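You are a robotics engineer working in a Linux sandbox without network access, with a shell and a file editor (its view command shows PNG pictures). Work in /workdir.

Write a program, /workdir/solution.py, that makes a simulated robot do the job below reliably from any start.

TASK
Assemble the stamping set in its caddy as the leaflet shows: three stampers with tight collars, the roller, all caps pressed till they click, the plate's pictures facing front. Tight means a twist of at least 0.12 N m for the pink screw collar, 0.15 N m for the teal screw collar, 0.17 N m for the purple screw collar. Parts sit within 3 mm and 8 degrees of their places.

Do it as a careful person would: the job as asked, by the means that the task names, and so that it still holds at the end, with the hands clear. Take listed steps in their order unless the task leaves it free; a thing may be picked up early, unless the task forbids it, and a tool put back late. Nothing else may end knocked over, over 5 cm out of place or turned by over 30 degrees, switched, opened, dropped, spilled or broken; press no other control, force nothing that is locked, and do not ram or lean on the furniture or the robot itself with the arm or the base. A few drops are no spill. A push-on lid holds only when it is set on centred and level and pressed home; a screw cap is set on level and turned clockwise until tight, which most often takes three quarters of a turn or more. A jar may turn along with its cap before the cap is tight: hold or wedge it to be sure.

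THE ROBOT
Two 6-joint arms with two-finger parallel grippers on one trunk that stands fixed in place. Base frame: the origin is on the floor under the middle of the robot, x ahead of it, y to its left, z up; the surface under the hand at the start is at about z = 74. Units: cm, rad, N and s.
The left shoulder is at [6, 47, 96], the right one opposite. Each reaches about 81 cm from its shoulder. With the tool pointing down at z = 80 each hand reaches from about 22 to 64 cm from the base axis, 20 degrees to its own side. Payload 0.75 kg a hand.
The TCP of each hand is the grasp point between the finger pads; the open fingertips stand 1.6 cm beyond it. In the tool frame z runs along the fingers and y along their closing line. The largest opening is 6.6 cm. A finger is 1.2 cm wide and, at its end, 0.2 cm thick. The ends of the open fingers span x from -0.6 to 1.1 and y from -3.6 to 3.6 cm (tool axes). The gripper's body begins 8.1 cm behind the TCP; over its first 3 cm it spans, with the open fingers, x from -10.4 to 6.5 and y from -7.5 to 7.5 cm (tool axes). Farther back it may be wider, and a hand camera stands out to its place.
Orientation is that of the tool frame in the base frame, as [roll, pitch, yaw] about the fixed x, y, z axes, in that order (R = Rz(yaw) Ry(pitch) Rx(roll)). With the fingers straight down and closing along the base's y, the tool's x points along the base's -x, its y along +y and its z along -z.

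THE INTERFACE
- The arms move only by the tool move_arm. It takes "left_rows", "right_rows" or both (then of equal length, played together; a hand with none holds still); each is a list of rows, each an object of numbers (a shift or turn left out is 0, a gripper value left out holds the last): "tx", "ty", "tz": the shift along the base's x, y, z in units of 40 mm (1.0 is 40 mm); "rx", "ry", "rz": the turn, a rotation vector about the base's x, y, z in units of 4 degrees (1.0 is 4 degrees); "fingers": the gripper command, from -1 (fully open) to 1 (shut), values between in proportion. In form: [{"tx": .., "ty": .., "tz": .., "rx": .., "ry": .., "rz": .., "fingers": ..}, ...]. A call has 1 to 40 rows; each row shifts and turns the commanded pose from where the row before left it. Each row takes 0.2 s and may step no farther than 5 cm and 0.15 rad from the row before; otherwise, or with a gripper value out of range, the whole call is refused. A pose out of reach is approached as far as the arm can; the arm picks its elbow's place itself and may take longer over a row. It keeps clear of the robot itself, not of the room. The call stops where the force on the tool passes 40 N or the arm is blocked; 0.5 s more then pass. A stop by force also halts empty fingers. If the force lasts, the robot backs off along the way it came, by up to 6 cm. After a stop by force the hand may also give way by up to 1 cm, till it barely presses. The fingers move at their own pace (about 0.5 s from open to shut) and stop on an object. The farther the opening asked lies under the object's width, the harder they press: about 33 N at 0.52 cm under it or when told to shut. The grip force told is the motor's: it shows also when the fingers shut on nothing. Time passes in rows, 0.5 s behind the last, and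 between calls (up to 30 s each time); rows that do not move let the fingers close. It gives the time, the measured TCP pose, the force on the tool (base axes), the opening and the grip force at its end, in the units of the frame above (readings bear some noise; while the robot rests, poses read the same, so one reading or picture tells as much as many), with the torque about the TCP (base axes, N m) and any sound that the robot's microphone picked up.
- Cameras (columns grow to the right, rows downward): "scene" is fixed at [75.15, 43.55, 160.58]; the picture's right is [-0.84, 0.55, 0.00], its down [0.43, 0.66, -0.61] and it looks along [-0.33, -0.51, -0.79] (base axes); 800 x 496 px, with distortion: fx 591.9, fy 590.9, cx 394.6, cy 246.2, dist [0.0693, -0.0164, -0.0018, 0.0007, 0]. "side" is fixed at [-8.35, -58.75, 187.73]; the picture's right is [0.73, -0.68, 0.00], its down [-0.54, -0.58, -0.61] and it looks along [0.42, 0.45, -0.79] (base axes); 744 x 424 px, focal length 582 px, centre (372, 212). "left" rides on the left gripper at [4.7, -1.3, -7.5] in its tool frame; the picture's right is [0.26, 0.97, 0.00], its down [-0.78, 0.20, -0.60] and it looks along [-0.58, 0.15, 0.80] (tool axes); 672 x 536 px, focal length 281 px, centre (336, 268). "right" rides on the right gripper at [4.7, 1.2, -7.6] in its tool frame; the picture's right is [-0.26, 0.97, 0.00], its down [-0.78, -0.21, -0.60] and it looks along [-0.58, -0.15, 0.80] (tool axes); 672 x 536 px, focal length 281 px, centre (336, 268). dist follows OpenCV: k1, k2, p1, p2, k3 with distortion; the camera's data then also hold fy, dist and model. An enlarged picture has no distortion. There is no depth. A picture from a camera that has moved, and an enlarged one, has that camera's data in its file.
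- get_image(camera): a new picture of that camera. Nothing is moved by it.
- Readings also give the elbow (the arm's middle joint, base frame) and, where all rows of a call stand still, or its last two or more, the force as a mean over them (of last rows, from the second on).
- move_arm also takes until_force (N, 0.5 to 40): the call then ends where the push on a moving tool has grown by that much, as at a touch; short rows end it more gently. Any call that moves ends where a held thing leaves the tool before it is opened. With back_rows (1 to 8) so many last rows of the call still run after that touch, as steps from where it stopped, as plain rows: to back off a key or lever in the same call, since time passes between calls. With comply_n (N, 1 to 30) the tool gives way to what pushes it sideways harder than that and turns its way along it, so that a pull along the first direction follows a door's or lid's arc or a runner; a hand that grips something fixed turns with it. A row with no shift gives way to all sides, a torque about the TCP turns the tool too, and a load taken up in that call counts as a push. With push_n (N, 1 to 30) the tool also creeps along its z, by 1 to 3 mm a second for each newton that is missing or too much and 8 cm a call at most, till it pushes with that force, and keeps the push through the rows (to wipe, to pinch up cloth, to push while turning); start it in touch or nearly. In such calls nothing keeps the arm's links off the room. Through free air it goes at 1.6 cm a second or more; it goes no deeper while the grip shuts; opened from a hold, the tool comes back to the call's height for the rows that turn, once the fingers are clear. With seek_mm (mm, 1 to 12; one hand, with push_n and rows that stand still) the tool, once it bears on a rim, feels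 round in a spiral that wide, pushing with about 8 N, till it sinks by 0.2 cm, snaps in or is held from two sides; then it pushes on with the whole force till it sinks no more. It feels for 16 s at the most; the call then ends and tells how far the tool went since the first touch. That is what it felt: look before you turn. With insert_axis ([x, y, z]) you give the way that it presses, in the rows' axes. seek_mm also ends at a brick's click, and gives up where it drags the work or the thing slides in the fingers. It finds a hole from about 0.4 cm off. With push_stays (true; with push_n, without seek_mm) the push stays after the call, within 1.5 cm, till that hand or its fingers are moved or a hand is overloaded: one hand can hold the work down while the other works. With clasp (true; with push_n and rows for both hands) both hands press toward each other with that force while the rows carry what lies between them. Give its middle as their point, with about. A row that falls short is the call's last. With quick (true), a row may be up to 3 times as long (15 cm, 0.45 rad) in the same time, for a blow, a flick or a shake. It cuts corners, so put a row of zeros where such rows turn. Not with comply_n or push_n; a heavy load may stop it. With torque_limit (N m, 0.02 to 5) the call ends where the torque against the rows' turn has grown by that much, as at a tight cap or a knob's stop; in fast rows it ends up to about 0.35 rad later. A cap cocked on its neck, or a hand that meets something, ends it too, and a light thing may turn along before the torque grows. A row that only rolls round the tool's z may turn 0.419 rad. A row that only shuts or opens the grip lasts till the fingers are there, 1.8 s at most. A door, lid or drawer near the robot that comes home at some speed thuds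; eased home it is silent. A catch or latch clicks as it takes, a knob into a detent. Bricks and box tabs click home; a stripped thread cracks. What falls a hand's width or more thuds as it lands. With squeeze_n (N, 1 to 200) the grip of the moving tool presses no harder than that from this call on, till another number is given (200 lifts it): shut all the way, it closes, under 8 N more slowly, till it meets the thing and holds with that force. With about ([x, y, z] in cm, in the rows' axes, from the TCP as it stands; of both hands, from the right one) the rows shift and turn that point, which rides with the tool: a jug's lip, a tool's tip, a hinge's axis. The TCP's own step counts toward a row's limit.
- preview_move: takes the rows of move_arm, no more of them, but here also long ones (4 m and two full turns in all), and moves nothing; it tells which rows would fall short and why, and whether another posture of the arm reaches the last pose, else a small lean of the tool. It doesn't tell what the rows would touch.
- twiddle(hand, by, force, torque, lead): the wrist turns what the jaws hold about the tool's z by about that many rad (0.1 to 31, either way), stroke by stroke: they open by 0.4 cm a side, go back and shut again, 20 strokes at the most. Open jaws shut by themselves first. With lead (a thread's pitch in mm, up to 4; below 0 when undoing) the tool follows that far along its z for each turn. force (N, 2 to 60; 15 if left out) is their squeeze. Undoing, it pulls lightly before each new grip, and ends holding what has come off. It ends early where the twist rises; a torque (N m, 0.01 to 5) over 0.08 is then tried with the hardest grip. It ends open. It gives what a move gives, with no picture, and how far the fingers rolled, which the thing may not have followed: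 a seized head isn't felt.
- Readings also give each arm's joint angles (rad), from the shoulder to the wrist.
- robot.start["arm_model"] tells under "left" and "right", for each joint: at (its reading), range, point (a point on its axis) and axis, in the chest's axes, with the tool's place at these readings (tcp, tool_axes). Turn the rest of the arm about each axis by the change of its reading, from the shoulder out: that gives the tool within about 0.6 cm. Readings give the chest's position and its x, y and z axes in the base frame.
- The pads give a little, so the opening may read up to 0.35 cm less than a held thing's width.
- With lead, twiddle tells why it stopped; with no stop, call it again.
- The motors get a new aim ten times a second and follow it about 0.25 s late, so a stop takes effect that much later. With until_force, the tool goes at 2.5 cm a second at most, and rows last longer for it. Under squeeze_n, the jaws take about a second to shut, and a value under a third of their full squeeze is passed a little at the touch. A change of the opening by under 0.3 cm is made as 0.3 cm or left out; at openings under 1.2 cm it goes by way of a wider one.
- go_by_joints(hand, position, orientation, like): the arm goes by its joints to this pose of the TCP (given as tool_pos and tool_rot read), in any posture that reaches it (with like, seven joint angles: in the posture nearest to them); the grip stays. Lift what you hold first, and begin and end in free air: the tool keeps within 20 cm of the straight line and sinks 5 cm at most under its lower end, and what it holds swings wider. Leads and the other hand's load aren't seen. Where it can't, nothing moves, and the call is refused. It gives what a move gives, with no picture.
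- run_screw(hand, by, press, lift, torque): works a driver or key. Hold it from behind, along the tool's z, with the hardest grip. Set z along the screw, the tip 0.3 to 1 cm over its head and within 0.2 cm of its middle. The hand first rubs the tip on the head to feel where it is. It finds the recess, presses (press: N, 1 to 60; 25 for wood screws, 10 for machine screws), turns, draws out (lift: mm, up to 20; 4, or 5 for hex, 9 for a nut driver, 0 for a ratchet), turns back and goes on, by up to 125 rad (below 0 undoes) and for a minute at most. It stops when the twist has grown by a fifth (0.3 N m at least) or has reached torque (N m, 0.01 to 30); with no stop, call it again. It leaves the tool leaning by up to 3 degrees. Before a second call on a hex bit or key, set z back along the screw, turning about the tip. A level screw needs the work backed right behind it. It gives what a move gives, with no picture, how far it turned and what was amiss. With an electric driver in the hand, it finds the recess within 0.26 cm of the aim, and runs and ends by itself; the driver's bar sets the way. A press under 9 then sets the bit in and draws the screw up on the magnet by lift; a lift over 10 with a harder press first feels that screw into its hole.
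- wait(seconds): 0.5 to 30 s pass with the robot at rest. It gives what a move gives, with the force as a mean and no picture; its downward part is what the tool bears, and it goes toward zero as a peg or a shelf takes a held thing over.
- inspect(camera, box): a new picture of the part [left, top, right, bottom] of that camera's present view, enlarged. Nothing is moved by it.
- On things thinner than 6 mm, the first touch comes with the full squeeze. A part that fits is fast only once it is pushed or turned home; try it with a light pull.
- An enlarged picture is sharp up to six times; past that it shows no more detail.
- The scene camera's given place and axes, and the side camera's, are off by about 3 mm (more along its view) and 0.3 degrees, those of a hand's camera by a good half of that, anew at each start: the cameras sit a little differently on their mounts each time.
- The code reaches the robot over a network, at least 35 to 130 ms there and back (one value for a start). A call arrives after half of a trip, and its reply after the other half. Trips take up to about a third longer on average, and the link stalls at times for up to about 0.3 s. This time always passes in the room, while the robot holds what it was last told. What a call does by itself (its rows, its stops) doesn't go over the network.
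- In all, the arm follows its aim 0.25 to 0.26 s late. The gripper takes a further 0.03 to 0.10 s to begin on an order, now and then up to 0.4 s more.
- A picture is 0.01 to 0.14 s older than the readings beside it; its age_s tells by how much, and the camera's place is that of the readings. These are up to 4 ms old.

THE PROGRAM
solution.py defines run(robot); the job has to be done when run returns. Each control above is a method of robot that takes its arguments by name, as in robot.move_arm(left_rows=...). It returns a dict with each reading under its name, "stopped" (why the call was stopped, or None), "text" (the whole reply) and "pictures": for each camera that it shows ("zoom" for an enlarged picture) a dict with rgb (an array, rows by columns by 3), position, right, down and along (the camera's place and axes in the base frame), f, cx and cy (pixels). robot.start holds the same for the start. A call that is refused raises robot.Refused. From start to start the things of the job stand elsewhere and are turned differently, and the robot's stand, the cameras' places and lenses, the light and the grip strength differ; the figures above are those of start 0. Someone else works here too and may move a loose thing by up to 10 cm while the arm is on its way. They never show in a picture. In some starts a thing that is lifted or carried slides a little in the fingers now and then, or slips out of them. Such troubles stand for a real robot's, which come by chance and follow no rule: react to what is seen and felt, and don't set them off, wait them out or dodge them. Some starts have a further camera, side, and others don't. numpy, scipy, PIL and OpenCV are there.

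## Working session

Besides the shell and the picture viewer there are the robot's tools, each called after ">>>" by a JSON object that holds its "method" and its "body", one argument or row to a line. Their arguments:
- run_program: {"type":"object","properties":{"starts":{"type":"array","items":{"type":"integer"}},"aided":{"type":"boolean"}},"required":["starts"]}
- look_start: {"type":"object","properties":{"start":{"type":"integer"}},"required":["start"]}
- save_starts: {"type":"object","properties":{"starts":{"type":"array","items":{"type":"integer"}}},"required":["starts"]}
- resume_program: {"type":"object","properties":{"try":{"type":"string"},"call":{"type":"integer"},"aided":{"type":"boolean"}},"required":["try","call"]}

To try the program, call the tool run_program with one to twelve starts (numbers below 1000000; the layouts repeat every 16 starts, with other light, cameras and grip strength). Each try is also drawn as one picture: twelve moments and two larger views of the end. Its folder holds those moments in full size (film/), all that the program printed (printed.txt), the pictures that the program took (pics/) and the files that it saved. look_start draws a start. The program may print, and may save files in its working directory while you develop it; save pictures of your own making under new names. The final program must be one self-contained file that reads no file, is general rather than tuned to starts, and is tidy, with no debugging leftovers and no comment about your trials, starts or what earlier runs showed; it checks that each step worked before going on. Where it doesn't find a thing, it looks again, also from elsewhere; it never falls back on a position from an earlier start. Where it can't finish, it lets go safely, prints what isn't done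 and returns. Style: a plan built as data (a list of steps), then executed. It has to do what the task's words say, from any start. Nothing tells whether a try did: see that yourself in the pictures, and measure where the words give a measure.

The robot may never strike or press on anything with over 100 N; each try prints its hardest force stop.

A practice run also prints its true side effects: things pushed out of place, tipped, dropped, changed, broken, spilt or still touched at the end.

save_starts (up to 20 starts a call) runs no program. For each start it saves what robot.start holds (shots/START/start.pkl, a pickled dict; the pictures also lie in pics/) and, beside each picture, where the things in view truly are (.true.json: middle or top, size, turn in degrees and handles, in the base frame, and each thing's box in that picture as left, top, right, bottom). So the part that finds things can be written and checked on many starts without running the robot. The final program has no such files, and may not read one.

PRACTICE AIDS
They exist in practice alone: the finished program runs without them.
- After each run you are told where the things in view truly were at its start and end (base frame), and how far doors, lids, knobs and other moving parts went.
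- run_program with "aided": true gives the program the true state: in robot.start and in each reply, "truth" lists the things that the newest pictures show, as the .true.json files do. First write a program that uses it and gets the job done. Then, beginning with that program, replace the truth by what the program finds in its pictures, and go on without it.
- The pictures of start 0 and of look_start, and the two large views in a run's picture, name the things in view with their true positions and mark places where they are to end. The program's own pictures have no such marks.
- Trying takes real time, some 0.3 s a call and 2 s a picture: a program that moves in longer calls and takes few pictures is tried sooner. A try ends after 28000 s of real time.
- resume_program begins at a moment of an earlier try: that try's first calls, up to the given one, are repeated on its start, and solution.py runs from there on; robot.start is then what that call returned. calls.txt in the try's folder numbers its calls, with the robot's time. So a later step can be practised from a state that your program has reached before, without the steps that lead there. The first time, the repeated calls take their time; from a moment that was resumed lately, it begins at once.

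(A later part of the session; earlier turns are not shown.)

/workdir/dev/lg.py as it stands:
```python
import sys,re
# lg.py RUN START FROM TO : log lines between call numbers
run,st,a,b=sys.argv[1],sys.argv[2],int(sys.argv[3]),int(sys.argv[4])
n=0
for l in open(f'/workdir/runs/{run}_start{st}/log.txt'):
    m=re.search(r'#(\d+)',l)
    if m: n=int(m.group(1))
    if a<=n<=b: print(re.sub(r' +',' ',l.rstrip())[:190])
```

>>> {"method": "run_program", "body": {
  "starts": [64,65,66,68,69,70,73,75,76,77,78,79],
  "aided": true
}}

```text
start 64: the program ran to its end; ended at 2730 s after 1849 calls; force stops 0; side effects: none; picture: runs/034_start64/film.png
truly, at the start (base frame, cm): pink stamper barrel middle [60.6, 13.7, 77.4], turned 76.0 degrees; small jelly head middle [37.6, 31.9, 74.9], turned 161.0 degrees; teal stamper barrel middle [65.4, 3.9, 76.6], turned -69.0 degrees; medium jelly head middle [35.2, 5.4, 76.0], turned -17.0 degrees; purple stamper barrel middle [36.9, 21.2, 77.4], turned 19.0 degrees; large jelly head middle [44.8, 18.8, 76.0], turned -59.0 degrees; roller handle middle [64.6, -21.8, 79.8], turned 109.0 degrees; refill roll middle [51.7, -29.2, 77.2], turned -90.0 degrees; winter picture plate middle [37.4, -11.5, 77.8], turned -90.0 degrees; pink screw collar middle [59.0, -21.0, 75.6], turned -90.0 degrees; pink dust cap middle [37.3, -29.5, 75.8], turned -90.0 degrees; teal screw collar middle [44.5, -29.5, 75.6], turned -90.0 degrees; teal dust cap middle [37.0, -1.5, 75.8], turned -145.0 degrees; purple screw collar middle [44.5, -21.2, 75.6], turned -90.0 degrees; purple dust cap middle [36.3, 11.6, 75.8], turned -37.0 degrees; yellow end cap middle [51.7, -21.2, 75.4], turned -90.0 degrees
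truly, at the end (base frame, cm): pink stamper barrel middle [51.6, 8.3, 78.2], turned -34.0 degrees; teal stamper barrel middle [51.6, 1.9, 78.2], turned -31.0 degrees; purple stamper barrel middle [51.6, -5.3, 78.2], turned 89.0 degrees; roller handle middle [51.5, -12.3, 81.0], turned 102.0 degrees; refill roll middle [51.6, -12.3, 83.5], turned -11.0 degrees; winter picture plate middle [57.0, -1.5, 78.6], turned -90.0 degrees; pink screw collar middle [51.6, 8.3, 80.8], turned -91.0 degrees; pink dust cap middle [51.6, 8.3, 82.1], turned -142.0 degrees; teal screw collar middle [51.6, 1.9, 80.8], turned -5.0 degrees; teal dust cap middle [51.6, 1.9, 82.1], turned -66.0 degrees; purple screw collar middle [51.6, -5.3, 80.8], turned 18.0 degrees; purple dust cap middle [51.6, -5.3, 82.1], turned -107.0 degrees; yellow end cap middle [51.5, -12.3, 86.6], turned 149.0 degrees
put the pink collar: the pink collar does not sit right
put the plate: the plate does not go in
done 24 of 24 calls 1849 real 1839 ['10#881 the pink collar does not sit right', '22#1739 the plate does not go in']

start 65: the program ran to its end; ended at 2356 s after 1472 calls; force stops 0; side effects: none; picture: runs/034_start65/film.png
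truly, at the start (base frame, cm): pink stamper barrel middle [57.1, 6.2, 77.4], turned 66.0 degrees; small jelly head middle [42.3, 31.3, 74.9], turned -90.0 degrees; teal stamper barrel middle [57.4, 29.4, 77.4], turned -80.0 degrees; medium jelly head middle [34.9, 28.2, 76.0], turned 126.0 degrees; purple stamper barrel middle [32.3, 16.6, 77.4], turned -25.0 degrees; large jelly head middle [45.7, 22.1, 76.0], turned -113.0 degrees; roller handle middle [60.4, -21.8, 79.8], turned 87.0 degrees; refill roll middle [46.9, -31.3, 77.2], turned -90.0 degrees; winter picture plate middle [32.4, -11.5, 77.8], turned -90.0 degrees; pink screw collar middle [54.0, -21.0, 75.6], turned -90.0 degrees; pink dust cap middle [32.3, -29.5, 75.8], turned -90.0 degrees; teal screw collar middle [39.5, -29.5, 75.6], turned -90.0 degrees; teal dust cap middle [31.1, -0.9, 75.8], turned -142.0 degrees; purple screw collar middle [39.5, -21.2, 75.6], turned -90.0 degrees; purple dust cap middle [31.9, 8.2, 75.8], turned 38.0 degrees; yellow end cap middle [46.7, -21.2, 75.4], turned -90.0 degrees
truly, at the end (base frame, cm): pink stamper barrel middle [46.6, 8.3, 78.2], turned -33.0 degrees; teal stamper barrel middle [46.6, 1.9, 78.2], turned -91.0 degrees; purple stamper barrel middle [46.6, -5.2, 78.2], turned 89.0 degrees; roller handle middle [46.5, -12.3, 81.0], turned 57.0 degrees; refill roll middle [46.4, -12.3, 83.5], turned 103.0 degrees; winter picture plate middle [52.2, -1.5, 78.6], turned -90.0 degrees; pink screw collar middle [46.6, 8.3, 80.8], turned -91.0 degrees; pink dust cap middle [46.6, 8.3, 82.1], turned -117.0 degrees; teal screw collar middle [46.6, 1.9, 80.8], turned 146.0 degrees; teal dust cap middle [46.6, 1.9, 82.1], turned -166.0 degrees; purple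 screw collar middle [46.6, -5.2, 80.8], turned 109.0 degrees; purple dust cap middle [46.6, -5.2, 82.1], turned -71.0 degrees; yellow end cap middle [46.5, -12.3, 86.6], turned 111.0 degrees; grey parts board middle [43.5, -2.0, 75.3], turned -90.0 degrees
done 24 of 24 calls 1472 real 1550 []

start 66: the program ran to its end; ended at 2273 s after 1471 calls; force stops 0; side effects: none; picture: runs/034_start66/film.png
truly, at the start (base frame, cm): pink stamper barrel middle [60.4, 4.2, 76.6], turned 133.0 degrees; small jelly head middle [31.3, 9.1, 76.0], turned -54.0 degrees; teal stamper barrel middle [61.8, -2.7, 75.6], turned 75.0 degrees; medium jelly head middle [34.3, 23.0, 76.0], turned -4.0 degrees; purple stamper barrel middle [44.0, 12.5, 77.4], turned 120.0 degrees; large jelly head middle [36.9, 11.3, 76.0], turned -120.0 degrees; roller handle middle [59.7, -36.6, 79.8], turned 111.0 degrees; refill roll middle [48.4, -35.0, 77.2], turned -157.0 degrees; winter picture plate middle [32.4, -16.5, 77.8], turned -90.0 degrees; pink screw collar middle [54.5, -24.4, 75.6], turned 23.0 degrees; pink dust cap middle [32.3, -34.5, 75.8], turned -90.0 degrees; teal screw collar middle [39.5, -34.5, 75.6], turned -90.0 degrees; teal dust cap middle [33.8, -6.5, 75.8], turned -76.0 degrees; purple screw collar middle [39.5, -26.2, 75.6], turned -90.0 degrees; purple dust cap middle [34.4, 2.3, 75.8], turned 52.0 degrees; yellow end cap middle [46.7, -26.2, 75.4], turned -90.0 degrees
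truly, at the end (base frame, cm): pink stamper barrel middle [46.6, 3.4, 78.2], turned 89.0 degrees; teal stamper barrel middle [46.5, -3.0, 78.2], turned 88.0 degrees; purple stamper barrel middle [46.5, -10.2, 78.2], turned 148.0 degrees; roller handle middle [46.5, -17.2, 81.0], turned -6.0 degrees; refill roll middle [46.4, -17.3, 83.5], turned 173.0 degrees; winter picture plate middle [51.9, -6.4, 78.6], turned -90.0 degrees; pink screw collar middle [46.6, 3.4, 80.8], turned 63.0 degrees; pink dust cap middle [46.6, 3.4, 82.1], turned -1.0 degrees; teal screw collar middle [46.5, -3.0, 80.8], turned 35.0 degrees; teal dust cap middle [46.5, -3.0, 82.1], turned -22.0 degrees; purple screw collar middle [46.5, -10.2, 80.8], turned -126.0 degrees; purple dust cap middle [46.5, -10.2, 82.1], turned 30.0 degrees; yellow end cap middle [46.5, -17.2, 86.6], turned -89.0 degrees; grey parts board middle [43.5, -7.0, 75.3], turned -90.0 degrees
put the purple jelly: the purple jelly has slid in the fingers
done 24 of 24 calls 1471 real 1558 ['3#311 the purple jelly has slid in the fingers']

start 68: the program ran to its end; ended at 2414 s after 1567 calls; force stops 0; side effects: none; picture: runs/034_start68/film.png
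truly, at the start (base frame, cm): pink stamper barrel middle [57.8, 14.1, 77.4], turned 91.0 degrees; small jelly head middle [53.3, 21.9, 76.0], turned -150.0 degrees; teal stamper barrel middle [63.1, -9.4, 77.4], turned 105.0 degrees; medium jelly head middle [47.3, 23.3, 76.0], turned 104.0 degrees; purple stamper barrel middle [36.2, 28.4, 77.4], turned 137.0 degrees; large jelly head middle [36.0, 21.0, 76.0], turned -167.0 degrees; roller handle middle [71.6, -29.0, 79.8], turned -120.0 degrees; refill roll middle [53.0, -31.1, 77.2], turned 72.0 degrees; winter picture plate middle [37.4, -11.5, 77.8], turned -90.0 degrees; pink screw collar middle [59.2, -19.7, 75.6], turned 77.0 degrees; pink dust cap middle [37.3, -29.5, 75.8], turned -90.0 degrees; teal screw collar middle [44.5, -29.5, 75.6], turned -90.0 degrees; teal dust cap middle [37.3, 1.0, 75.8], turned -90.0 degrees; purple screw collar middle [46.1, -20.7, 75.6], turned -94.0 degrees; purple dust cap middle [37.7, 10.0, 75.8], turned -90.0 degrees; yellow end cap middle [51.7, -21.2, 75.4], turned -90.0 degrees
truly, at the end (base frame, cm): pink stamper barrel middle [51.6, 8.3, 78.2], turned 87.0 degrees; teal stamper barrel middle [51.6, 2.0, 78.2], turned 89.0 degrees; purple stamper barrel middle [51.6, -5.2, 78.2], turned -31.0 degrees; roller handle middle [51.5, -12.3, 81.0], turned -136.0 degrees; refill roll middle [51.5, -12.2, 83.5], turned 117.0 degrees; winter picture plate middle [57.0, -1.5, 78.6], turned -90.0 degrees; pink screw collar middle [51.6, 8.3, 80.8], turned 121.0 degrees; pink dust cap middle [51.6, 8.3, 82.1], turned -132.0 degrees; teal screw collar middle [51.6, 2.0, 80.8], turned 52.0 degrees; teal dust cap middle [51.6, 2.0, 82.1], turned -22.0 degrees; purple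 screw collar middle [51.6, -5.2, 80.8], turned -27.0 degrees; purple dust cap middle [51.6, -5.2, 82.1], turned -159.0 degrees; yellow end cap middle [51.5, -12.3, 86.7], turned 173.0 degrees
done 24 of 24 calls 1567 real 1599 []

start 69: the program ran to its end; ended at 2258 s after 1440 calls; force stops 0; side effects: none; picture: runs/034_start69/film.png
truly, at the start (base frame, cm): pink stamper barrel middle [56.5, 14.0, 75.2], turned 112.0 degrees; small jelly head middle [38.9, 16.7, 76.0], turned -84.0 degrees; teal stamper barrel middle [56.2, 0.2, 75.6], turned 90.0 degrees; medium jelly head middle [34.5, 22.9, 76.0], turned 22.0 degrees; purple stamper barrel middle [41.0, 28.8, 77.4], turned -13.0 degrees; large jelly head middle [27.8, 19.2, 76.0], turned -146.0 degrees; roller handle middle [59.4, -32.4, 75.9], turned 111.0 degrees; refill roll middle [43.6, -28.8, 77.2], turned 37.0 degrees; winter picture plate middle [27.4, -11.5, 77.8], turned -90.0 degrees; pink screw collar middle [49.6, -23.0, 75.6], turned -40.0 degrees; pink dust cap middle [27.3, -29.5, 75.8], turned -90.0 degrees; teal screw collar middle [35.4, -29.9, 75.6], turned 141.0 degrees; teal dust cap middle [27.9, -4.6, 75.8], turned -24.0 degrees; purple screw collar middle [34.5, -21.2, 75.6], turned -90.0 degrees; purple dust cap middle [29.1, 4.4, 75.8], turned 59.0 degrees; yellow end cap middle [41.7, -21.2, 75.4], turned -90.0 degrees
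truly, at the end (base frame, cm): pink stamper barrel middle [41.7, 8.3, 78.2], turned -33.0 degrees; teal stamper barrel middle [41.6, 1.9, 78.2], turned 148.0 degrees; purple stamper barrel middle [41.6, -5.3, 78.2], turned 28.0 degrees; roller handle middle [41.5, -12.3, 81.0], turned -94.0 degrees; refill roll middle [41.4, -12.3, 83.5], turned -135.0 degrees; winter picture plate middle [47.2, -1.5, 78.6], turned -90.0 degrees; pink screw collar middle [41.7, 8.3, 80.8], turned 29.0 degrees; pink dust cap middle [41.7, 8.3, 82.1], turned -151.0 degrees; teal screw collar middle [41.6, 1.9, 80.8], turned -124.0 degrees; teal dust cap middle [41.6, 1.9, 82.1], turned -28.0 degrees; purple screw collar middle [41.6, -5.3, 80.8], turned 69.0 degrees; purple dust cap middle [41.6, -5.3, 82.1], turned 109.0 degrees; yellow end cap middle [41.5, -12.3, 86.6], turned 105.0 degrees; wrist cushion middle [40.9, 65.3, 75.9], turned -88.0 degrees
done 24 of 24 calls 1440 real 1544 []

start 70: the program ran to its end; ended at 2802 s after 1860 calls; force stops 3, the hardest at 40 N; side effects: none; picture: runs/034_start70/film.png
truly, at the start (base frame, cm): pink stamper barrel middle [65.0, 12.3, 76.6], turned 11.0 degrees; small jelly head middle [40.4, 18.3, 76.0], turned 147.0 degrees; teal stamper barrel middle [68.5, 22.0, 75.6], turned 79.0 degrees; medium jelly head middle [42.4, 29.2, 76.0], turned -47.0 degrees; purple stamper barrel middle [51.7, 25.2, 77.4], turned -99.0 degrees; large jelly head middle [49.9, 18.3, 76.0], turned -124.0 degrees; roller handle middle [70.5, -31.9, 75.9], turned -110.0 degrees; refill roll middle [51.7, -29.2, 77.2], turned -90.0 degrees; winter picture plate middle [37.4, -11.5, 77.8], turned -90.0 degrees;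 pink screw collar middle [59.0, -21.0, 75.6], turned -90.0 degrees; pink dust cap middle [37.3, -29.5, 75.8], turned -90.0 degrees; teal screw collar middle [44.5, -29.5, 75.6], turned -90.0 degrees; teal dust cap middle [37.3, 1.0, 75.8], turned -90.0 degrees; purple screw collar middle [45.1, -19.3, 75.6], turned 13.0 degrees; purple dust cap middle [37.3, 8.8, 75.8], turned -160.0 degrees; yellow end cap middle [51.7, -21.2, 75.4], turned -90.0 degrees
truly, at the end (base frame, cm): pink stamper barrel middle [51.6, 8.4, 78.2], turned -33.0 degrees; teal stamper barrel middle [51.6, 2.0, 78.2], turned 28.0 degrees; purple stamper barrel middle [51.5, -5.2, 78.2], turned -30.0 degrees; roller handle middle [51.4, -12.2, 81.0], turned -67.0 degrees; refill roll middle [51.5, -12.2, 83.5], turned 121.0 degrees; winter picture plate middle [55.4, -1.1, 79.2], turned -91.0 degrees; pink screw collar middle [51.6, 8.4, 80.8], turned -59.0 degrees; pink dust cap middle [51.6, 8.4, 82.1], turned 4.0 degrees; teal screw collar middle [51.6, 2.0, 80.8], turned -12.0 degrees; teal dust cap middle [51.6, 2.0, 82.1], turned -55.0 degrees; purple screw collar middle [51.5, -5.2, 80.8], turned 106.0 degrees; purple dust cap middle [51.5, -5.2, 82.1], turned 133.0 degrees; yellow end cap middle [51.4, -12.2, 86.6], turned 104.0 degrees
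press the purple cap: stopped in row 3 (right hand): the force on the tool passed its limit at 40 N (the readings are from after the stop); the commanded pose is now the measured one
press the purple cap: stopped in row 3 (right hand): the force on the tool passed its limit at 40 N (the readings are from after the stop); the commanded pose is now the measured one
press the purple cap: stopped in row 3 (right hand): the force on the tool passed its limit at 40 N (the readings are from after the stop); the commanded pose is now the measured one
put the roll: the roll has slid in the fingers
put the roll: the roll has slid in the fingers
put the roll: the roll has slid in the fingers
push home the plate: the plate does not show in its slot
done 24 of 24 calls 1860 real 1851 ['13#1135 stopped in row 3 (right hand): the force on the tool passed its limit ', '13#1322 stopped in row 3 (right hand): the force on the tool passed its limit ', '13#1357 stopped in row 3 (right hand): the force on the tool passed its limit ', '19#1525 the roll has slid in the fingers', '19#1579 the roll has slid in the fingers', '19#1633 the roll has slid in the fingers', '23#1816 the plate does not show in its slot']

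start 73: the program ran to its end; ended at 2281 s after 1511 calls; force stops 0; side effects: none; picture: runs/034_start73/film.png
truly, at the start (base frame, cm): pink stamper barrel middle [51.1, 17.3, 77.4], turned 67.0 degrees; small jelly head middle [30.0, -10.6, 76.0], turned -83.0 degrees; teal stamper barrel middle [62.3, 24.3, 76.6], turned -156.0 degrees; medium jelly head middle [28.1, 28.1, 75.2], turned 107.0 degrees; purple stamper barrel middle [37.7, 26.6, 77.0], turned 172.0 degrees; large jelly head middle [45.9, 17.8, 76.0], turned -168.0 degrees; roller handle middle [55.3, -45.0, 75.9], turned 171.0 degrees; refill roll middle [46.7, -34.2, 77.2], turned -90.0 degrees; winter picture plate middle [32.4, -16.5, 77.8], turned -90.0 degrees; pink screw collar middle [54.0, -26.0, 75.6], turned -90.0 degrees; pink dust cap middle [32.3, -34.5, 75.8], turned -90.0 degrees; teal screw collar middle [39.5, -34.5, 75.6], turned -90.0 degrees; teal dust cap middle [32.6, -5.0, 75.8], turned -176.0 degrees; purple screw collar middle [38.4, -24.2, 75.6], turned 102.0 degrees; purple dust cap middle [32.7, 5.0, 75.8], turned -90.0 degrees; yellow end cap middle [48.3, -24.7, 75.4], turned -52.0 degrees
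truly, at the end (base frame, cm): pink stamper barrel middle [46.6, 3.3, 78.2], turned 27.0 degrees; teal stamper barrel middle [46.6, -3.1, 78.2], turned -151.0 degrees; purple stamper barrel middle [46.5, -10.3, 78.2], turned 28.0 degrees; roller handle middle [46.5, -17.3, 81.0], turned -132.0 degrees; refill roll middle [46.5, -17.3, 83.5], turned 162.0 degrees; winter picture plate middle [52.2, -6.5, 78.6], turned -90.0 degrees; pink screw collar middle [46.6, 3.3, 80.8], turned -89.0 degrees; pink dust cap middle [46.6, 3.3, 82.1], turned 41.0 degrees; teal screw collar middle [46.6, -3.1, 80.8], turned 7.0 degrees; teal dust cap middle [46.6, -3.1, 82.1], turned 159.0 degrees; purple screw collar middle [46.5, -10.3, 80.8], turned 38.0 degrees; purple dust cap middle [46.5, -10.3, 82.1], turned -16.0 degrees; yellow end cap middle [46.5, -17.3, 86.6], turned -158.0 degrees; grey parts board middle [43.5, -7.0, 75.3], turned -90.0 degrees
done 24 of 24 calls 1511 real 1526 []

start 75: the program ran to its end; ended at 2618 s after 1785 calls; force stops 0; side effects: none; picture: runs/034_start75/film.png
truly, at the start (base frame, cm): pink stamper barrel middle [67.7, 21.7, 75.2], turned 94.0 degrees; small jelly head middle [41.4, 15.2, 76.0], turned -146.0 degrees; teal stamper barrel middle [68.3, 15.7, 75.6], turned -89.0 degrees; medium jelly head middle [38.6, 26.6, 76.0], turned 89.0 degrees; purple stamper barrel middle [46.9, 26.7, 77.4], turned 105.0 degrees; large jelly head middle [51.9, 18.9, 76.0], turned -11.0 degrees; roller handle middle [36.4, -19.6, 80.6], turned -10.0 degrees; refill roll middle [51.7, -29.2, 77.2], turned -90.0 degrees; winter picture plate middle [37.4, -11.5, 77.8], turned -90.0 degrees; pink screw collar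 middle [59.0, -21.0, 75.6], turned -90.0 degrees; pink dust cap middle [37.3, -29.5, 75.8], turned -90.0 degrees; teal screw collar middle [44.5, -29.5, 75.6], turned -90.0 degrees; teal dust cap middle [37.3, 1.0, 75.8], turned -90.0 degrees; purple screw collar middle [46.1, -21.1, 75.6], turned -3.0 degrees; purple dust cap middle [37.7, 10.0, 75.8], turned -90.0 degrees; yellow end cap middle [51.7, -21.2, 75.4], turned -90.0 degrees
truly, at the end (base frame, cm): pink stamper barrel middle [51.6, 8.4, 78.2], turned 89.0 degrees; teal stamper barrel middle [51.5, 2.0, 78.2], turned -91.0 degrees; purple stamper barrel middle [51.5, -5.2, 78.2], turned 28.0 degrees; roller handle middle [51.5, -12.2, 81.0], turned -117.0 degrees; refill roll middle [51.6, -12.2, 83.5], turned 158.0 degrees; winter picture plate middle [55.6, -1.4, 79.2], turned -90.0 degrees; pink screw collar middle [51.6, 8.4, 80.8], turned -104.0 degrees; pink dust cap middle [51.6, 8.4, 82.1], turned -172.0 degrees; teal screw collar middle [51.5, 2.0, 80.8], turned -119.0 degrees; teal dust cap middle [51.5, 2.0, 82.1], turned -113.0 degrees; purple screw collar middle [51.5, -5.2, 80.8], turned 89.0 degrees; purple dust cap middle [51.5, -5.2, 82.1], turned -116.0 degrees; yellow end cap middle [51.5, -12.2, 86.6], turned -58.0 degrees
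put the teal collar: the teal collar does not go in
put the pink cap: the pink cap does not sit right
put the pink cap: the pink cap looks different each time
put the pink cap: the pink cap looks different each time
put the roll: the roll has slid in the fingers
done 24 of 24 calls 1785 real 1839 ['8#732 the teal collar does not go in', '16#1347 the pink cap does not sit right', '16#1408 the pink cap looks different each time', '16#1469 the pink cap looks different each time', '19#1608 the roll has slid in the fingers']

start 76: the program ran to its end; ended at 3266 s after 2058 calls; force stops 2, the hardest at 40 N; side effects: none; picture: runs/034_start76/film.png
truly, at the start (base frame, cm): pink stamper barrel middle [65.3, 19.3, 76.6], turned 155.0 degrees; small jelly head middle [45.5, 11.3, 76.0], turned -48.0 degrees; teal stamper barrel middle [66.3, 3.5, 75.6], turned 100.0 degrees; medium jelly head middle [34.7, 23.2, 76.0], turned 101.0 degrees; purple stamper barrel middle [43.0, 18.9, 77.4], turned -127.0 degrees; large jelly head middle [51.1, 24.1, 76.0], turned 99.0 degrees; roller handle middle [66.8, -33.5, 79.8], turned -13.0 degrees; refill roll middle [51.7, -29.2, 77.2], turned -90.0 degrees; winter picture plate middle [37.4, -11.5, 77.8], turned -90.0 degrees; pink screw collar middle [59.0, -21.0, 75.6], turned -90.0 degrees; pink dust cap middle [37.3, -29.5, 75.8], turned -90.0 degrees; teal screw collar middle [44.5, -29.5, 75.6], turned -90.0 degrees; teal dust cap middle [35.6, -1.2, 75.8], turned -42.0 degrees; purple screw collar middle [44.5, -21.2, 75.6], turned -90.0 degrees; purple dust cap middle [37.7, 10.0, 75.8], turned -90.0 degrees; yellow end cap middle [51.7, -21.2, 75.4], turned -90.0 degrees
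truly, at the end (base frame, cm): pink stamper barrel middle [49.6, 8.9, 78.2], turned 93.0 degrees; teal stamper barrel middle [50.0, 2.5, 78.2], turned 32.0 degrees; purple stamper barrel middle [50.4, -4.7, 78.2], turned -27.0 degrees; roller handle middle [50.8, -11.7, 81.0], turned -31.0 degrees; refill roll middle [50.8, -11.7, 83.5], turned -43.0 degrees; winter picture plate middle [55.7, -0.6, 78.6], turned -87.0 degrees; pink screw collar middle [49.6, 8.9, 80.8], turned -53.0 degrees; pink dust cap middle [49.6, 8.9, 82.1], turned -5.0 degrees; teal screw collar middle [50.0, 2.5, 80.8], turned -123.0 degrees; teal dust cap middle [50.0, 2.5, 82.1], turned 86.0 degrees; purple screw collar middle [50.4, -4.7, 80.8], turned -103.0 degrees; purple dust cap middle [50.4, -4.7, 82.1], turned -172.0 degrees; yellow end cap middle [50.8, -11.7, 86.7], turned 154.0 degrees
put the pink barrel: stopped in row 3 (left hand): the force on the tool passed its limit at 40 N (the readings are from after the stop); the commanded pose is now the measured one
put the pink collar: the pink collar does not go in
put the pink cap: the pink cap does not sit right
put the roll: the roll has slid in the fingers
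done 24 of 24 calls 2058 real 2150 ['2#254 stopped in row 3 (left hand): the force on the tool passed its limit a', '10#1110 the pink collar does not go in', '16#1684 the pink cap does not sit right', '19#1841 the roll has slid in the fingers']

start 77: the program ran to its end; ended at 2132 s after 1413 calls; force stops 0; side effects: none; picture: runs/034_start77/film.png
truly, at the start (base frame, cm): pink stamper barrel middle [59.8, 25.2, 76.6], turned -11.0 degrees; small jelly head middle [38.2, 4.0, 76.0], turned 179.0 degrees; teal stamper barrel middle [58.2, -13.3, 77.4], turned 100.0 degrees; medium jelly head middle [37.4, 13.2, 76.0], turned -69.0 degrees; purple stamper barrel middle [31.1, 26.2, 77.0], turned 12.0 degrees; large jelly head middle [31.8, 12.1, 76.0], turned 42.0 degrees; roller handle middle [60.3, -24.4, 79.8], turned 178.0 degrees; refill roll middle [46.7, -34.2, 77.2], turned -90.0 degrees; winter picture plate middle [32.4, -16.5, 77.8], turned -90.0 degrees; pink screw collar middle [54.0, -26.0, 75.6], turned -90.0 degrees; pink dust cap middle [32.3, -34.5, 75.8], turned -90.0 degrees; teal screw collar middle [41.0, -35.2, 75.6], turned 95.0 degrees; teal dust cap middle [32.2, -5.3, 75.8], turned -105.0 degrees; purple screw collar middle [39.5, -26.2, 75.6], turned -90.0 degrees; purple dust cap middle [32.7, 5.0, 75.8], turned -90.0 degrees; yellow end cap middle [45.4, -25.4, 75.4], turned 13.0 degrees
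truly, at the end (base frame, cm): pink stamper barrel middle [46.7, 3.3, 78.2], turned -92.0 degrees; teal stamper barrel middle [46.7, -3.1, 78.2], turned 88.0 degrees; purple stamper barrel middle [46.6, -10.3, 78.2], turned -152.0 degrees; roller handle middle [46.6, -17.3, 81.0], turned 153.0 degrees; refill roll middle [46.6, -17.3, 83.5], turned 156.0 degrees; winter picture plate middle [52.4, -6.6, 78.6], turned -90.0 degrees; pink screw collar middle [46.7, 3.3, 80.8], turned 0.0 degrees; pink dust cap middle [46.7, 3.3, 82.1], turned 61.0 degrees; teal screw collar middle [46.7, -3.1, 80.8], turned 159.0 degrees; teal dust cap middle [46.7, -3.1, 82.1], turned -60.0 degrees; purple screw collar middle [46.6, -10.3, 80.8], turned -173.0 degrees; purple dust cap middle [46.6, -10.3, 82.1], turned -118.0 degrees; yellow end cap middle [46.6, -17.3, 86.7], turned -149.0 degrees; grey parts board middle [43.5, -7.0, 75.3], turned -90.0 degrees
put the pink jelly: the pink jelly is not where it was
put the roll: the roll has slid in the fingers
done 24 of 24 calls 1413 real 1436 ['5#333 the pink jelly is not where it was', '19#1251 the roll has slid in the fingers']

start 78: the program ran to its end; ended at 1769 s after 1171 calls; force stops 0; side effects: none; picture: runs/034_start78/film.png
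truly, at the start (base frame, cm): pink stamper barrel middle [50.5, 21.3, 77.4], turned -94.0 degrees; small jelly head middle [33.9, 18.4, 76.0], turned -97.0 degrees; teal stamper barrel middle [58.2, -20.1, 77.4], turned -36.0 degrees; medium jelly head middle [46.1, 17.4, 76.0], turned 75.0 degrees; purple stamper barrel middle [30.1, 13.7, 77.4], turned -8.0 degrees; large jelly head middle [44.1, 23.1, 76.0], turned 37.0 degrees; roller handle middle [54.0, -34.5, 80.6], turned -90.0 degrees; refill roll middle [46.7, -34.2, 77.2], turned -90.0 degrees; winter picture plate middle [32.4, -16.5, 77.8], turned -90.0 degrees; pink screw collar middle [54.0, -26.0, 75.6], turned -90.0 degrees; pink dust cap middle [32.3, -34.5, 75.8], turned -90.0 degrees; teal screw collar middle [39.5, -34.5, 75.6], turned -90.0 degrees; teal dust cap middle [30.5, -4.2, 75.8], turned -42.0 degrees; purple screw collar middle [39.5, -26.2, 75.6], turned -90.0 degrees; purple dust cap middle [32.7, 5.0, 75.8], turned -90.0 degrees; yellow end cap middle [46.7, -26.2, 75.4], turned -90.0 degrees
truly, at the end (base frame, cm): pink stamper barrel middle [46.6, 3.3, 78.2], turned -93.0 degrees; teal stamper barrel middle [46.5, -3.1, 78.2], turned 88.0 degrees; purple stamper barrel middle [46.4, -10.3, 78.2], turned -32.0 degrees; roller handle middle [46.4, -17.3, 81.0], turned -172.0 degrees; refill roll middle [46.3, -17.2, 83.5], turned 108.0 degrees; winter picture plate middle [52.1, -6.6, 78.6], turned -90.0 degrees; pink screw collar middle [46.6, 3.3, 80.8], turned -6.0 degrees; pink dust cap middle [46.6, 3.3, 82.1], turned -124.0 degrees; teal screw collar middle [46.5, -3.1, 80.8], turned -7.0 degrees; teal dust cap middle [46.5, -3.1, 82.1], turned 39.0 degrees; purple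 screw collar middle [46.4, -10.3, 80.8], turned 62.0 degrees; purple dust cap middle [46.4, -10.3, 82.1], turned -112.0 degrees; yellow end cap middle [46.3, -17.3, 86.7], turned 103.0 degrees; grey parts board middle [43.5, -7.0, 75.3], turned -90.0 degrees
done 24 of 24 calls 1171 real 1259 []

start 79: the program ran to its end; ended at 2036 s after 1374 calls; force stops 5, the hardest at 40 N; side effects: none; picture: runs/034_start79/film.png
truly, at the start (base frame, cm): pink stamper barrel middle [52.4, 13.3, 77.4], turned -50.0 degrees; small jelly head middle [39.8, 4.0, 76.0], turned -9.0 degrees; teal stamper barrel middle [68.2, 22.1, 76.6], turned -85.0 degrees; medium jelly head middle [35.0, 26.9, 75.3], turned -177.0 degrees; purple stamper barrel middle [33.4, 17.6, 77.4], turned -167.0 degrees; large jelly head middle [46.6, 16.9, 76.0], turned 149.0 degrees; roller handle middle [59.8, -27.8, 79.8], turned -90.0 degrees; refill roll middle [46.7, -34.2, 77.2], turned -90.0 degrees; winter picture plate middle [32.4, -16.5, 77.8], turned -90.0 degrees; pink screw collar middle [54.3, -27.7, 75.6], turned 96.0 degrees; pink dust cap middle [32.3, -34.5, 75.8], turned -90.0 degrees; teal screw collar middle [39.5, -34.5, 75.6], turned -90.0 degrees; teal dust cap middle [31.2, -0.6, 75.8], turned -10.0 degrees; purple screw collar middle [38.5, -25.9, 75.6], turned 117.0 degrees; purple dust cap middle [32.7, 5.0, 75.8], turned -90.0 degrees; yellow end cap middle [46.7, -26.2, 75.4], turned -90.0 degrees
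truly, at the end (base frame, cm): pink stamper barrel middle [46.1, 2.9, 78.2], turned -100.0 degrees; small jelly head middle [46.1, 2.9, 81.2], turned -50.0 degrees; teal stamper barrel middle [45.0, -3.4, 78.2], turned -159.0 degrees; medium jelly head middle [43.4, 30.4, 75.3], turned 2.0 degrees; purple stamper barrel middle [43.7, -10.5, 78.6], turned -159.0 degrees; large jelly head middle [43.2, -10.3, 81.6], turned 28.0 degrees; roller handle middle [42.9, -17.4, 81.0], turned 148.0 degrees; refill roll middle [42.9, -17.4, 83.5], turned 89.0 degrees; winter picture plate middle [48.0, -15.3, 77.1], turned -70.0 degrees; pink screw collar middle [46.1, 2.9, 80.8], turned 144.0 degrees; pink dust cap middle [46.1, 2.9, 82.1], turned 0.0 degrees; teal screw collar middle [39.5, -34.5, 75.6], turned -90.0 degrees; teal dust cap middle [31.2, -0.6, 75.8], turned -10.0 degrees; purple screw collar middle [43.3, -10.4, 81.1], turned -34.0 degrees; purple dust cap middle [43.1, -10.3, 82.5], turned -166.0 degrees; yellow end cap middle [42.9, -17.4, 86.6], turned 32.0 degrees
put the teal jelly: the teal jelly has slid in the fingers
put the teal jelly: the teal jelly looks different each time
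put the teal jelly: the teal jelly has slid in the fingers
put the teal jelly: the teal jelly has slid in the fingers
put the teal jelly: the teal jelly has slid in the fingers
put the teal jelly: the teal jelly is not where it was
put the plate: stopped in row 7 (right hand): the force on the tool passed its limit at 40 N (the readings are from after the stop); the commanded pose is now the measured one
stopped in row 5 (right hand): the force on the tool passed its limit at 40 N (the readings are from after the stop); the commanded pose is now the measured one
stopped in row 6 (right hand): the force on the tool passed its limit at 40 N (the readings are from after the stop); the commanded pose is now the measured one
ne 1520, in glide
    self.follow(self.joints_for(nudge(start, np.linspace(0, 1, count + 1)[1:, None] * twist)), speed, 0.1, push)
    ~~~~~~~~~~~^^^^^^^^^^^^^^^^^^^^^^^^^^^^^^^^^^^^^^^^^^^^^^^^^^^^^^^^^^^^^^^^^^^^^^^^^^^^^^^^^^^^^^^^^^^^^^^^^
  File "solution.py", line 1504, in follow
    self.send(aims + aims[-1:])
    ~~~~~~~~~^^^^^^^^^^^^^^^^^^
  File "solution.py", line 1457, in send
    raise Trouble(stopped)
<run_path>.Trouble: stopped in row 4 (right hand): the force on the tool passed its limit at 40 N (the readings are from after the stop); the commanded pose is now the measured one

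not parked right
done 17 of 24 calls 1374 real 1407 ['4#265 the teal jelly has slid in the fingers', '4#373 the teal jelly looks different each time', '4#447 the teal jelly has slid in the fingers', '4#546 the teal jelly has slid in the fingers', '4#602 the teal jelly has slid in the fingers', '4#629 the teal jelly is not where it was', '22#1362 stopped in row 7 (right hand): the force on the tool passed its limit ']
```

```bash
cd /workdir; python dev/lg.py 034 75 1700 1800; echo; python dev/lg.py 034 70 1750 1870
```

```text
 #1702 held s0.95 sup1.00 w2.71 foot [ 0.38 -0.02 1.73] err [ 0.07 -0.06 0.01] tilt 0/1
 #1702 stray handle s0.48 sup0.59 moved [-0. 0. 0.] err [0.08 0.03 0. ] tilt 0/0
 #1702 insert from [-0.01 -0.07 1.01] [ 0. -0.1 -0.1] true [-0.08 -0. 1. ]
 #1703 INS end cap seat -0.02 F [2. 1. 6.] | 8 d0,4
 #1708 measure_seated end cap s0.90 sup0.92 moved [-0.02 -0.01 -0.01] err [ 0.06 -0.11 0.09] tilt 0/0
 => truth [51.5, -12.2, 86.7] tilt 0 yaw -58.0 off seat [-0.08 0.1 -0.1 ]
STEP 21 press end cap #1708 t2519
 #1718 move_arm heard: snap
 #1721 pushed [ 51.67 -12.39 87.4 ] right True
 #1723 measure_seated end cap s0.94 sup0.97 moved [ 0.03 -0.02 -0.01] err [ 0.12 -0.12 0.09] tilt 0/0
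 => truth [51.5, -12.2, 86.6] tilt 0 yaw -58.0 off seat [-0.08 0.1 -0.1 ]
STEP 22 put plate #1723 t2538
 grasp right tilt 30 az 91 camz -0.5 q [ 0.61 0.46 1.94 0.88 0.58 -1.62] h5.0 rise 2.6 4 0.1s
 #1729 look right: not registered
 #1729 locate s0.95 [ 37.77 -11.41 77.93] err [0.18 0.17 0.13] tilt 5/5
 grasp right tilt 30 az 98 camz -0.5 q [ 0.6 0.49 1.87 0.85 0.67 -1.56] h5.0 rise 2.6 4 0.1s
 #1733 look right: not registered
 #1733 locate s0.95 [ 37.72 -11.5 77.84] err [0.14 0.09 0.04] tilt 6/5
 #1737 down [0.23 0.02 0.17] [ 0.59 0.5 1.86 0.85 0.7 -1.56] F [-6.7 -5. 2.9]
 #1739 look right: not registered
 #1739 held s0.98 sup0.98 w0.14 foot [1.54 0.14 6.3 ] err [ 0.12 -0.08 0.01] tilt 8/8
 #1741 look right: not registered
 #1741 held s0.95 sup0.95 w0.12 foot [ 1.34 -0.02 6.35] err [ 0.04 -0.06 0.08] tilt 6/6
 place seat right tilt 29 az 81 camz -0.5 q [ 0.58 1.13 0.54 0.46 1.12 -1.13]
 #1746 look right: not registered
 #1746 held s0.74 sup0.74 w0.12 foot [ 1.26 -0.05 6.37] err [ 0.05 -0.08 0.13] tilt 6/6
 #1755 look right: not registered
 #1755 held s0.78 sup0.78 w0.12 foot [ 1.25 -0.05 6.37] err [ 0.03 -0.04 0.16] tilt 5/6
 #1755 insert from [-0.06 -0.03 1.32] [-0.1 -0. 0.1] true [-0.09 0.01 1.16]
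 #1757 INS plate seat 0.45 F [12. 6. 7.] | 24 d-8,16 | 55 d23,9
 => truth [55.6, -1.4, 79.2] tilt 31 yaw -90.0 off seat [-1.6 0.11 0.6 ]
STEP 23 push_home plate #1760 t2598
 #1766 look right: not registered
 #1766 inspect False [47.34 -2.08 90.77]
 #1766 measure_seated plate s0.81 sup0.89 moved [ 1.49 -0.81 0.25] err [ 1.35 -0.13 -1.03] tilt 39/31
 => truth [55.6, -1.4, 79.2] tilt 31 yaw -90.0 off seat [-1.6 0.11 0.6 ]
 #1785 <genexpr> purple cap s0.96 sup0.96 moved [-0.14 -0.08 0.04] err [-0.06 -0.18 0.03] tilt 1/0
 #1785 <genexpr> purple cap s0.97 sup0.98 moved [-0.14 -0.09 0.03] err [-0.06 -0.2 0.02] tilt 1/0
 #1785 <genexpr> purple cap s0.97 sup0.97 moved [-0.14 -0.09 0.02] err [-0.06 -0.2 0.02] tilt 1/0
 #1785 <genexpr> teal cap s0.97 sup1.00 moved [-0.13 -0.08 0.02] err [-0.05 -0.2 0.01] tilt 1/0
 #1785 <genexpr> teal cap s0.95 sup0.98 moved [-0.14 -0.09 0.01] err [-0.05 -0.21 0. ] tilt 2/0
 #1785 <genexpr> teal cap s0.94 sup0.96 moved [-0.14 -0.11 0. ] err [-0.06 -0.23 -0.01] tilt 2/0
 #1785 <genexpr> pink cap s0.95 sup0.93 moved [-0.12 -0.04 -0.01] err [-0.12 -0.15 -0.01] tilt 1/0
 #1785 <genexpr> pink cap s0.93 sup0.90 moved [-0.12 -0.04 -0. ] err [-0.12 -0.14 -0.01] tilt 1/0
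 #1785 <genexpr> pink cap s0.95 sup0.94 moved [-0.12 -0.04 -0. ] err [-0.12 -0.15 -0.01] tilt 1/0
 #1785 <genexpr> end cap s0.96 sup0.97 moved [-0.1 -0. -0. ] err [-0.02 -0.1 0.1 ] tilt 1/0
 #1785 <genexpr> end cap s0.90 sup0.87 moved [-0.09 0.02 0.01] err [-0.01 -0.08 0.11] tilt 0/0
 #1785 <genexpr> end cap s0.88 sup0.83 moved [-0.08 0.04 0.01] err [ 0. -0.06 0.11] tilt 0/0
 #1785 <genexpr> plate s0.76 sup0.76 moved [0.13 0.04 0. ] err [ 0.53 -0.06 -0.85] tilt 24/31
 #1785 <genexpr> plate s0.75 sup0.75 moved [ 0.12 0.11 -0.06] err [ 0.55 0. -0.9 ] tilt 23/31
 #1785 <genexpr> plate s0.75 sup0.75 moved [0.1 0.19 0.03] err [ 0.58 0.02 -0.79] tilt 22/31
 #1785 survey 0s caddy [53.59 -2.09 77.2 ] leaflet [69.55 -8.67]

 #1750 look right: not registered
 #1750 held s0.96 sup0.96 w2.71 foot [1.07 0.07 1.8 ] err [ 0.19 -0.03 0.09] tilt 0/2
 #1750 stray handle s0.48 sup0.61 moved [-0. 0. -0.] err [ 0.18 0.03 -0. ] tilt 0/0
 #1750 insert from [0.05 0.01 0.99] [-0.2 -0.2 0.1] true [-0.15 0.04 0.9 ]
 #1751 INS end cap seat -0.01 F [3. 2. 5.] | 9 d5,8
 #1756 look right: not registered
 #1756 measure_seated end cap s0.96 sup1.00 moved [ 0.01 -0.01 0.01] err [ 0.22 -0.11 0.11] tilt 0/0
 => truth [51.4, -12.2, 86.7] tilt 0 yaw 104.0 off seat [-0.21 0.1 -0.1 ]
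STEP 21 press end cap #1756 t2675
 #1766 move_arm heard: snap
 #1769 pushed [ 51.59 -11.85 87.4 ] right True
 #1771 measure_seated end cap s0.89 sup0.87 moved [ 0.03 -0.02 -0.02] err [ 0.24 -0.12 0.08] tilt 0/0
 => truth [51.4, -12.2, 86.6] tilt 0 yaw 104.0 off seat [-0.21 0.1 -0.1 ]
STEP 22 put plate #1771 t2693
 grasp right tilt 30 az 95 camz -0.5 q [ 0.6 0.46 1.93 0.9 0.61 -1.56] h5.0 rise 2.6 4 0.1s
 #1777 look right: not registered
 #1777 locate s0.95 [ 37.71 -10.99 77.95] err [0.23 0.06 0.15] tilt 5/5
 grasp right tilt 30 az 99 camz -0.5 q [ 0.58 0.49 1.88 0.88 0.68 -1.52] h5.0 rise 2.6 4 0.1s
 #1783 look right: not registered
 #1783 locate s0.96 [ 37.72 -10.91 77.87] err [0.24 0.14 0.07] tilt 5/5
 #1789 look right: not registered
 #1789 held s0.91 sup0.91 w0.11 foot [1.22 0.06 6.12] err [0.22 0.11 0.02] tilt 6/6
 #1791 look right: not registered
 #1791 held s0.97 sup0.97 w0.11 foot [1.08 0.01 6.14] err [0.17 0.05 0.14] tilt 6/5
 place seat right tilt 30 az 81 camz -0.5 q [ 0.57 1.1 0.62 0.51 1.07 -1.12]
 #1796 look right: not registered
 #1796 held s0.69 sup0.69 w0.11 foot [ 0.99 -0.04 6.13] err [ 0.04 -0.06 0.05] tilt 6/6
 #1805 look right: not registered
 #1805 held s0.71 sup0.71 w0.11 foot [ 1. -0.04 6.13] err [0.08 0.05 0.04] tilt 5/5
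 #1805 insert from [0.01 0.06 1.2 ] [ 0.1 -0.2 0.1] true [-0.09 -0. 1.16]
 #1807 INS plate seat 0.37 F [11. 4. 10.] | 8 d9,23 | 47 d19,2
 => truth [55.4, -1.1, 79.2] tilt 41 yaw -91.0 off seat [-1.8 0.4 0.6]
STEP 23 push_home plate #1810 t2761
 #1816 look right: not registered
 #1816 inspect False [47.7 -0.48 90.63]
 #1816 measure_seated plate s0.00 sup0.00 moved [-0.04 0.02 0.01] err [ 1.73 -0.37 -0.59] tilt 1/41
 TROUBLE #1816 the plate does not show in its slot
 #1835 <genexpr> purple cap s0.99 sup1.00 moved [-0.07 -0.06 -0.02] err [ 0.03 -0.18 -0.02] tilt 1/0
 #1835 <genexpr> purple cap s0.98 sup0.98 moved [-0.07 -0.05 -0.01] err [ 0.03 -0.16 -0.02] tilt 1/0
 #1835 <genexpr> purple cap s0.98 sup0.98 moved [-0.07 -0.06 -0.01] err [ 0.02 -0.18 -0.02] tilt 1/0
 #1835 <genexpr> teal cap s0.98 sup1.00 moved [ 0.03 -0.08 0.01] err [ 0.03 -0.19 0. ] tilt 1/0
 #1835 <genexpr> teal cap s0.97 sup1.00 moved [ 0.02 -0.08 0.01] err [ 0.02 -0.2 0. ] tilt 1/0
 #1835 <genexpr> teal cap s0.78 sup0.76 moved [-0.07 0.13 0.01] err [-0.09 0.05 -0. ] tilt 1/0
 #1835 <genexpr> pink cap s0.98 sup1.00 moved [ 0.05 -0.05 0. ] err [ 0.05 -0.16 -0. ] tilt 1/0
 #1835 <genexpr> pink cap s0.96 sup0.98 moved [ 0.05 -0.06 0. ] err [ 0.05 -0.17 -0. ] tilt 1/0
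 #1835 <genexpr> pink cap s0.86 sup0.86 moved [-0.03 0.14 0.01] err [-0.04 0.06 0. ] tilt 1/0
 #1835 <genexpr> end cap s0.96 sup1.00 moved [-0.11 0.02 0.01] err [ 0.1 -0.08 0.11] tilt 1/0
 #1835 <genexpr> end cap s0.96 sup1.00 moved [-0.11 0.02 0. ] err [ 0.09 -0.08 0.1 ] tilt 1/0
 #1835 <genexpr> end cap s0.95 sup1.00 moved [-0.11 0.02 0. ] err [ 0.09 -0.08 0.1 ] tilt 1/0
 #1835 <genexpr> plate s0.36 sup0.36 moved [ 0.2 0.01 -0.04] err [ 0.55 -0.29 -1.02] tilt 29/41
 #1835 <genexpr> plate s0.30 sup0.30 moved [-0.09 -0.36 -0.01] err [ 0.39 -0.7 -0.91] tilt 26/41
 #1835 <genexpr> plate s0.70 sup0.70 moved [ 0.2 0.14 -0.1 ] err [ 0.99 -0.24 -0.87] tilt 20/41
 #1835 survey 0s caddy [53.48 -1.55 77.2 ] leaflet [71.43 -2.31]
STEP 23 push_home plate #1835 t2780
 #1841 look right: not registered
 #1841 inspect False [48.04 -0.47 90.98]
 #1841 measure_seated plate s0.78 sup0.86 moved [ 1.27 -0.02 0.27] err [ 1.07 -0.23 -1.1 ] tilt 42/41
 => truth [55.4, -1.1, 79.2] tilt 41 yaw -91.0 off seat [-1.8 0.4 0.6]
 #1860 <genexpr> purple cap s0.98 sup0.99 moved [-0.07 -0.06 -0.02] err [ 0.03 -0.17 -0.02] tilt 1/0
 #1860 <genexpr> purple cap s0.99 sup1.00 moved [-0.07 -0.05 -0.01] err [ 0.03 -0.16 -0.02] tilt 1/0
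 #1860 <genexpr> purple cap s0.99 sup1.00 moved [-0.07 -0.06 -0.01] err [ 0.02 -0.17 -0.02] tilt 1/0
 #1860 <genexpr> teal cap s0.98 sup1.00 moved [ 0.03 -0.08 0.01] err [ 0.03 -0.19 0. ] tilt 1/0
 #1860 <genexpr> teal cap s0.97 sup1.00 moved [ 0.02 -0.08 0.01] err [ 0.02 -0.2 0. ] tilt 1/0
 #1860 <genexpr> teal cap s0.78 sup0.76 moved [-0.07 0.13 0.01] err [-0.09 0.05 0. ] tilt 1/0
 #1860 <genexpr> pink cap s0.98 sup1.00 moved [ 0.05 -0.05 0. ] err [ 0.05 -0.16 -0. ] tilt 1/0
 #1860 <genexpr> pink cap s0.96 sup0.98 moved [ 0.05 -0.06 0. ] err [ 0.05 -0.17 -0. ] tilt 1/0
 #1860 <genexpr> pink cap s0.83 sup0.81 moved [-0.03 0.12 0.01] err [-0.04 0.04 0. ] tilt 1/0
 #1860 <genexpr> end cap s0.96 sup1.00 moved [-0.1 0.02 0.01] err [ 0.1 -0.08 0.11] tilt 1/0
 #1860 <genexpr> end cap s0.96 sup1.00 moved [-0.11 0.02 0. ] err [ 0.09 -0.08 0.1 ] tilt 1/0
 #1860 <genexpr> end cap s0.95 sup1.00 moved [-0.11 0.02 0. ] err [ 0.09 -0.08 0.1 ] tilt 1/0
 #1860 <genexpr> plate s0.37 sup0.37 moved [ 0.26 -0.32 -0.13] err [ 0.62 -0.67 -1.1 ] tilt 29/41
 #1860 <genexpr> plate s0.31 sup0.31 moved [0.12 0.24 0.31] err [ 0.47 -0.09 -0.66] tilt 29/41
 #1860 <genexpr> plate s0.70 sup0.70 moved [ 0.12 0.22 -0.17] err [ 0.84 -0.18 -0.97] tilt 21/41
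 #1860 survey 0s caddy [53.48 -1.55 77.2 ] leaflet [71.43 -2.31]
```

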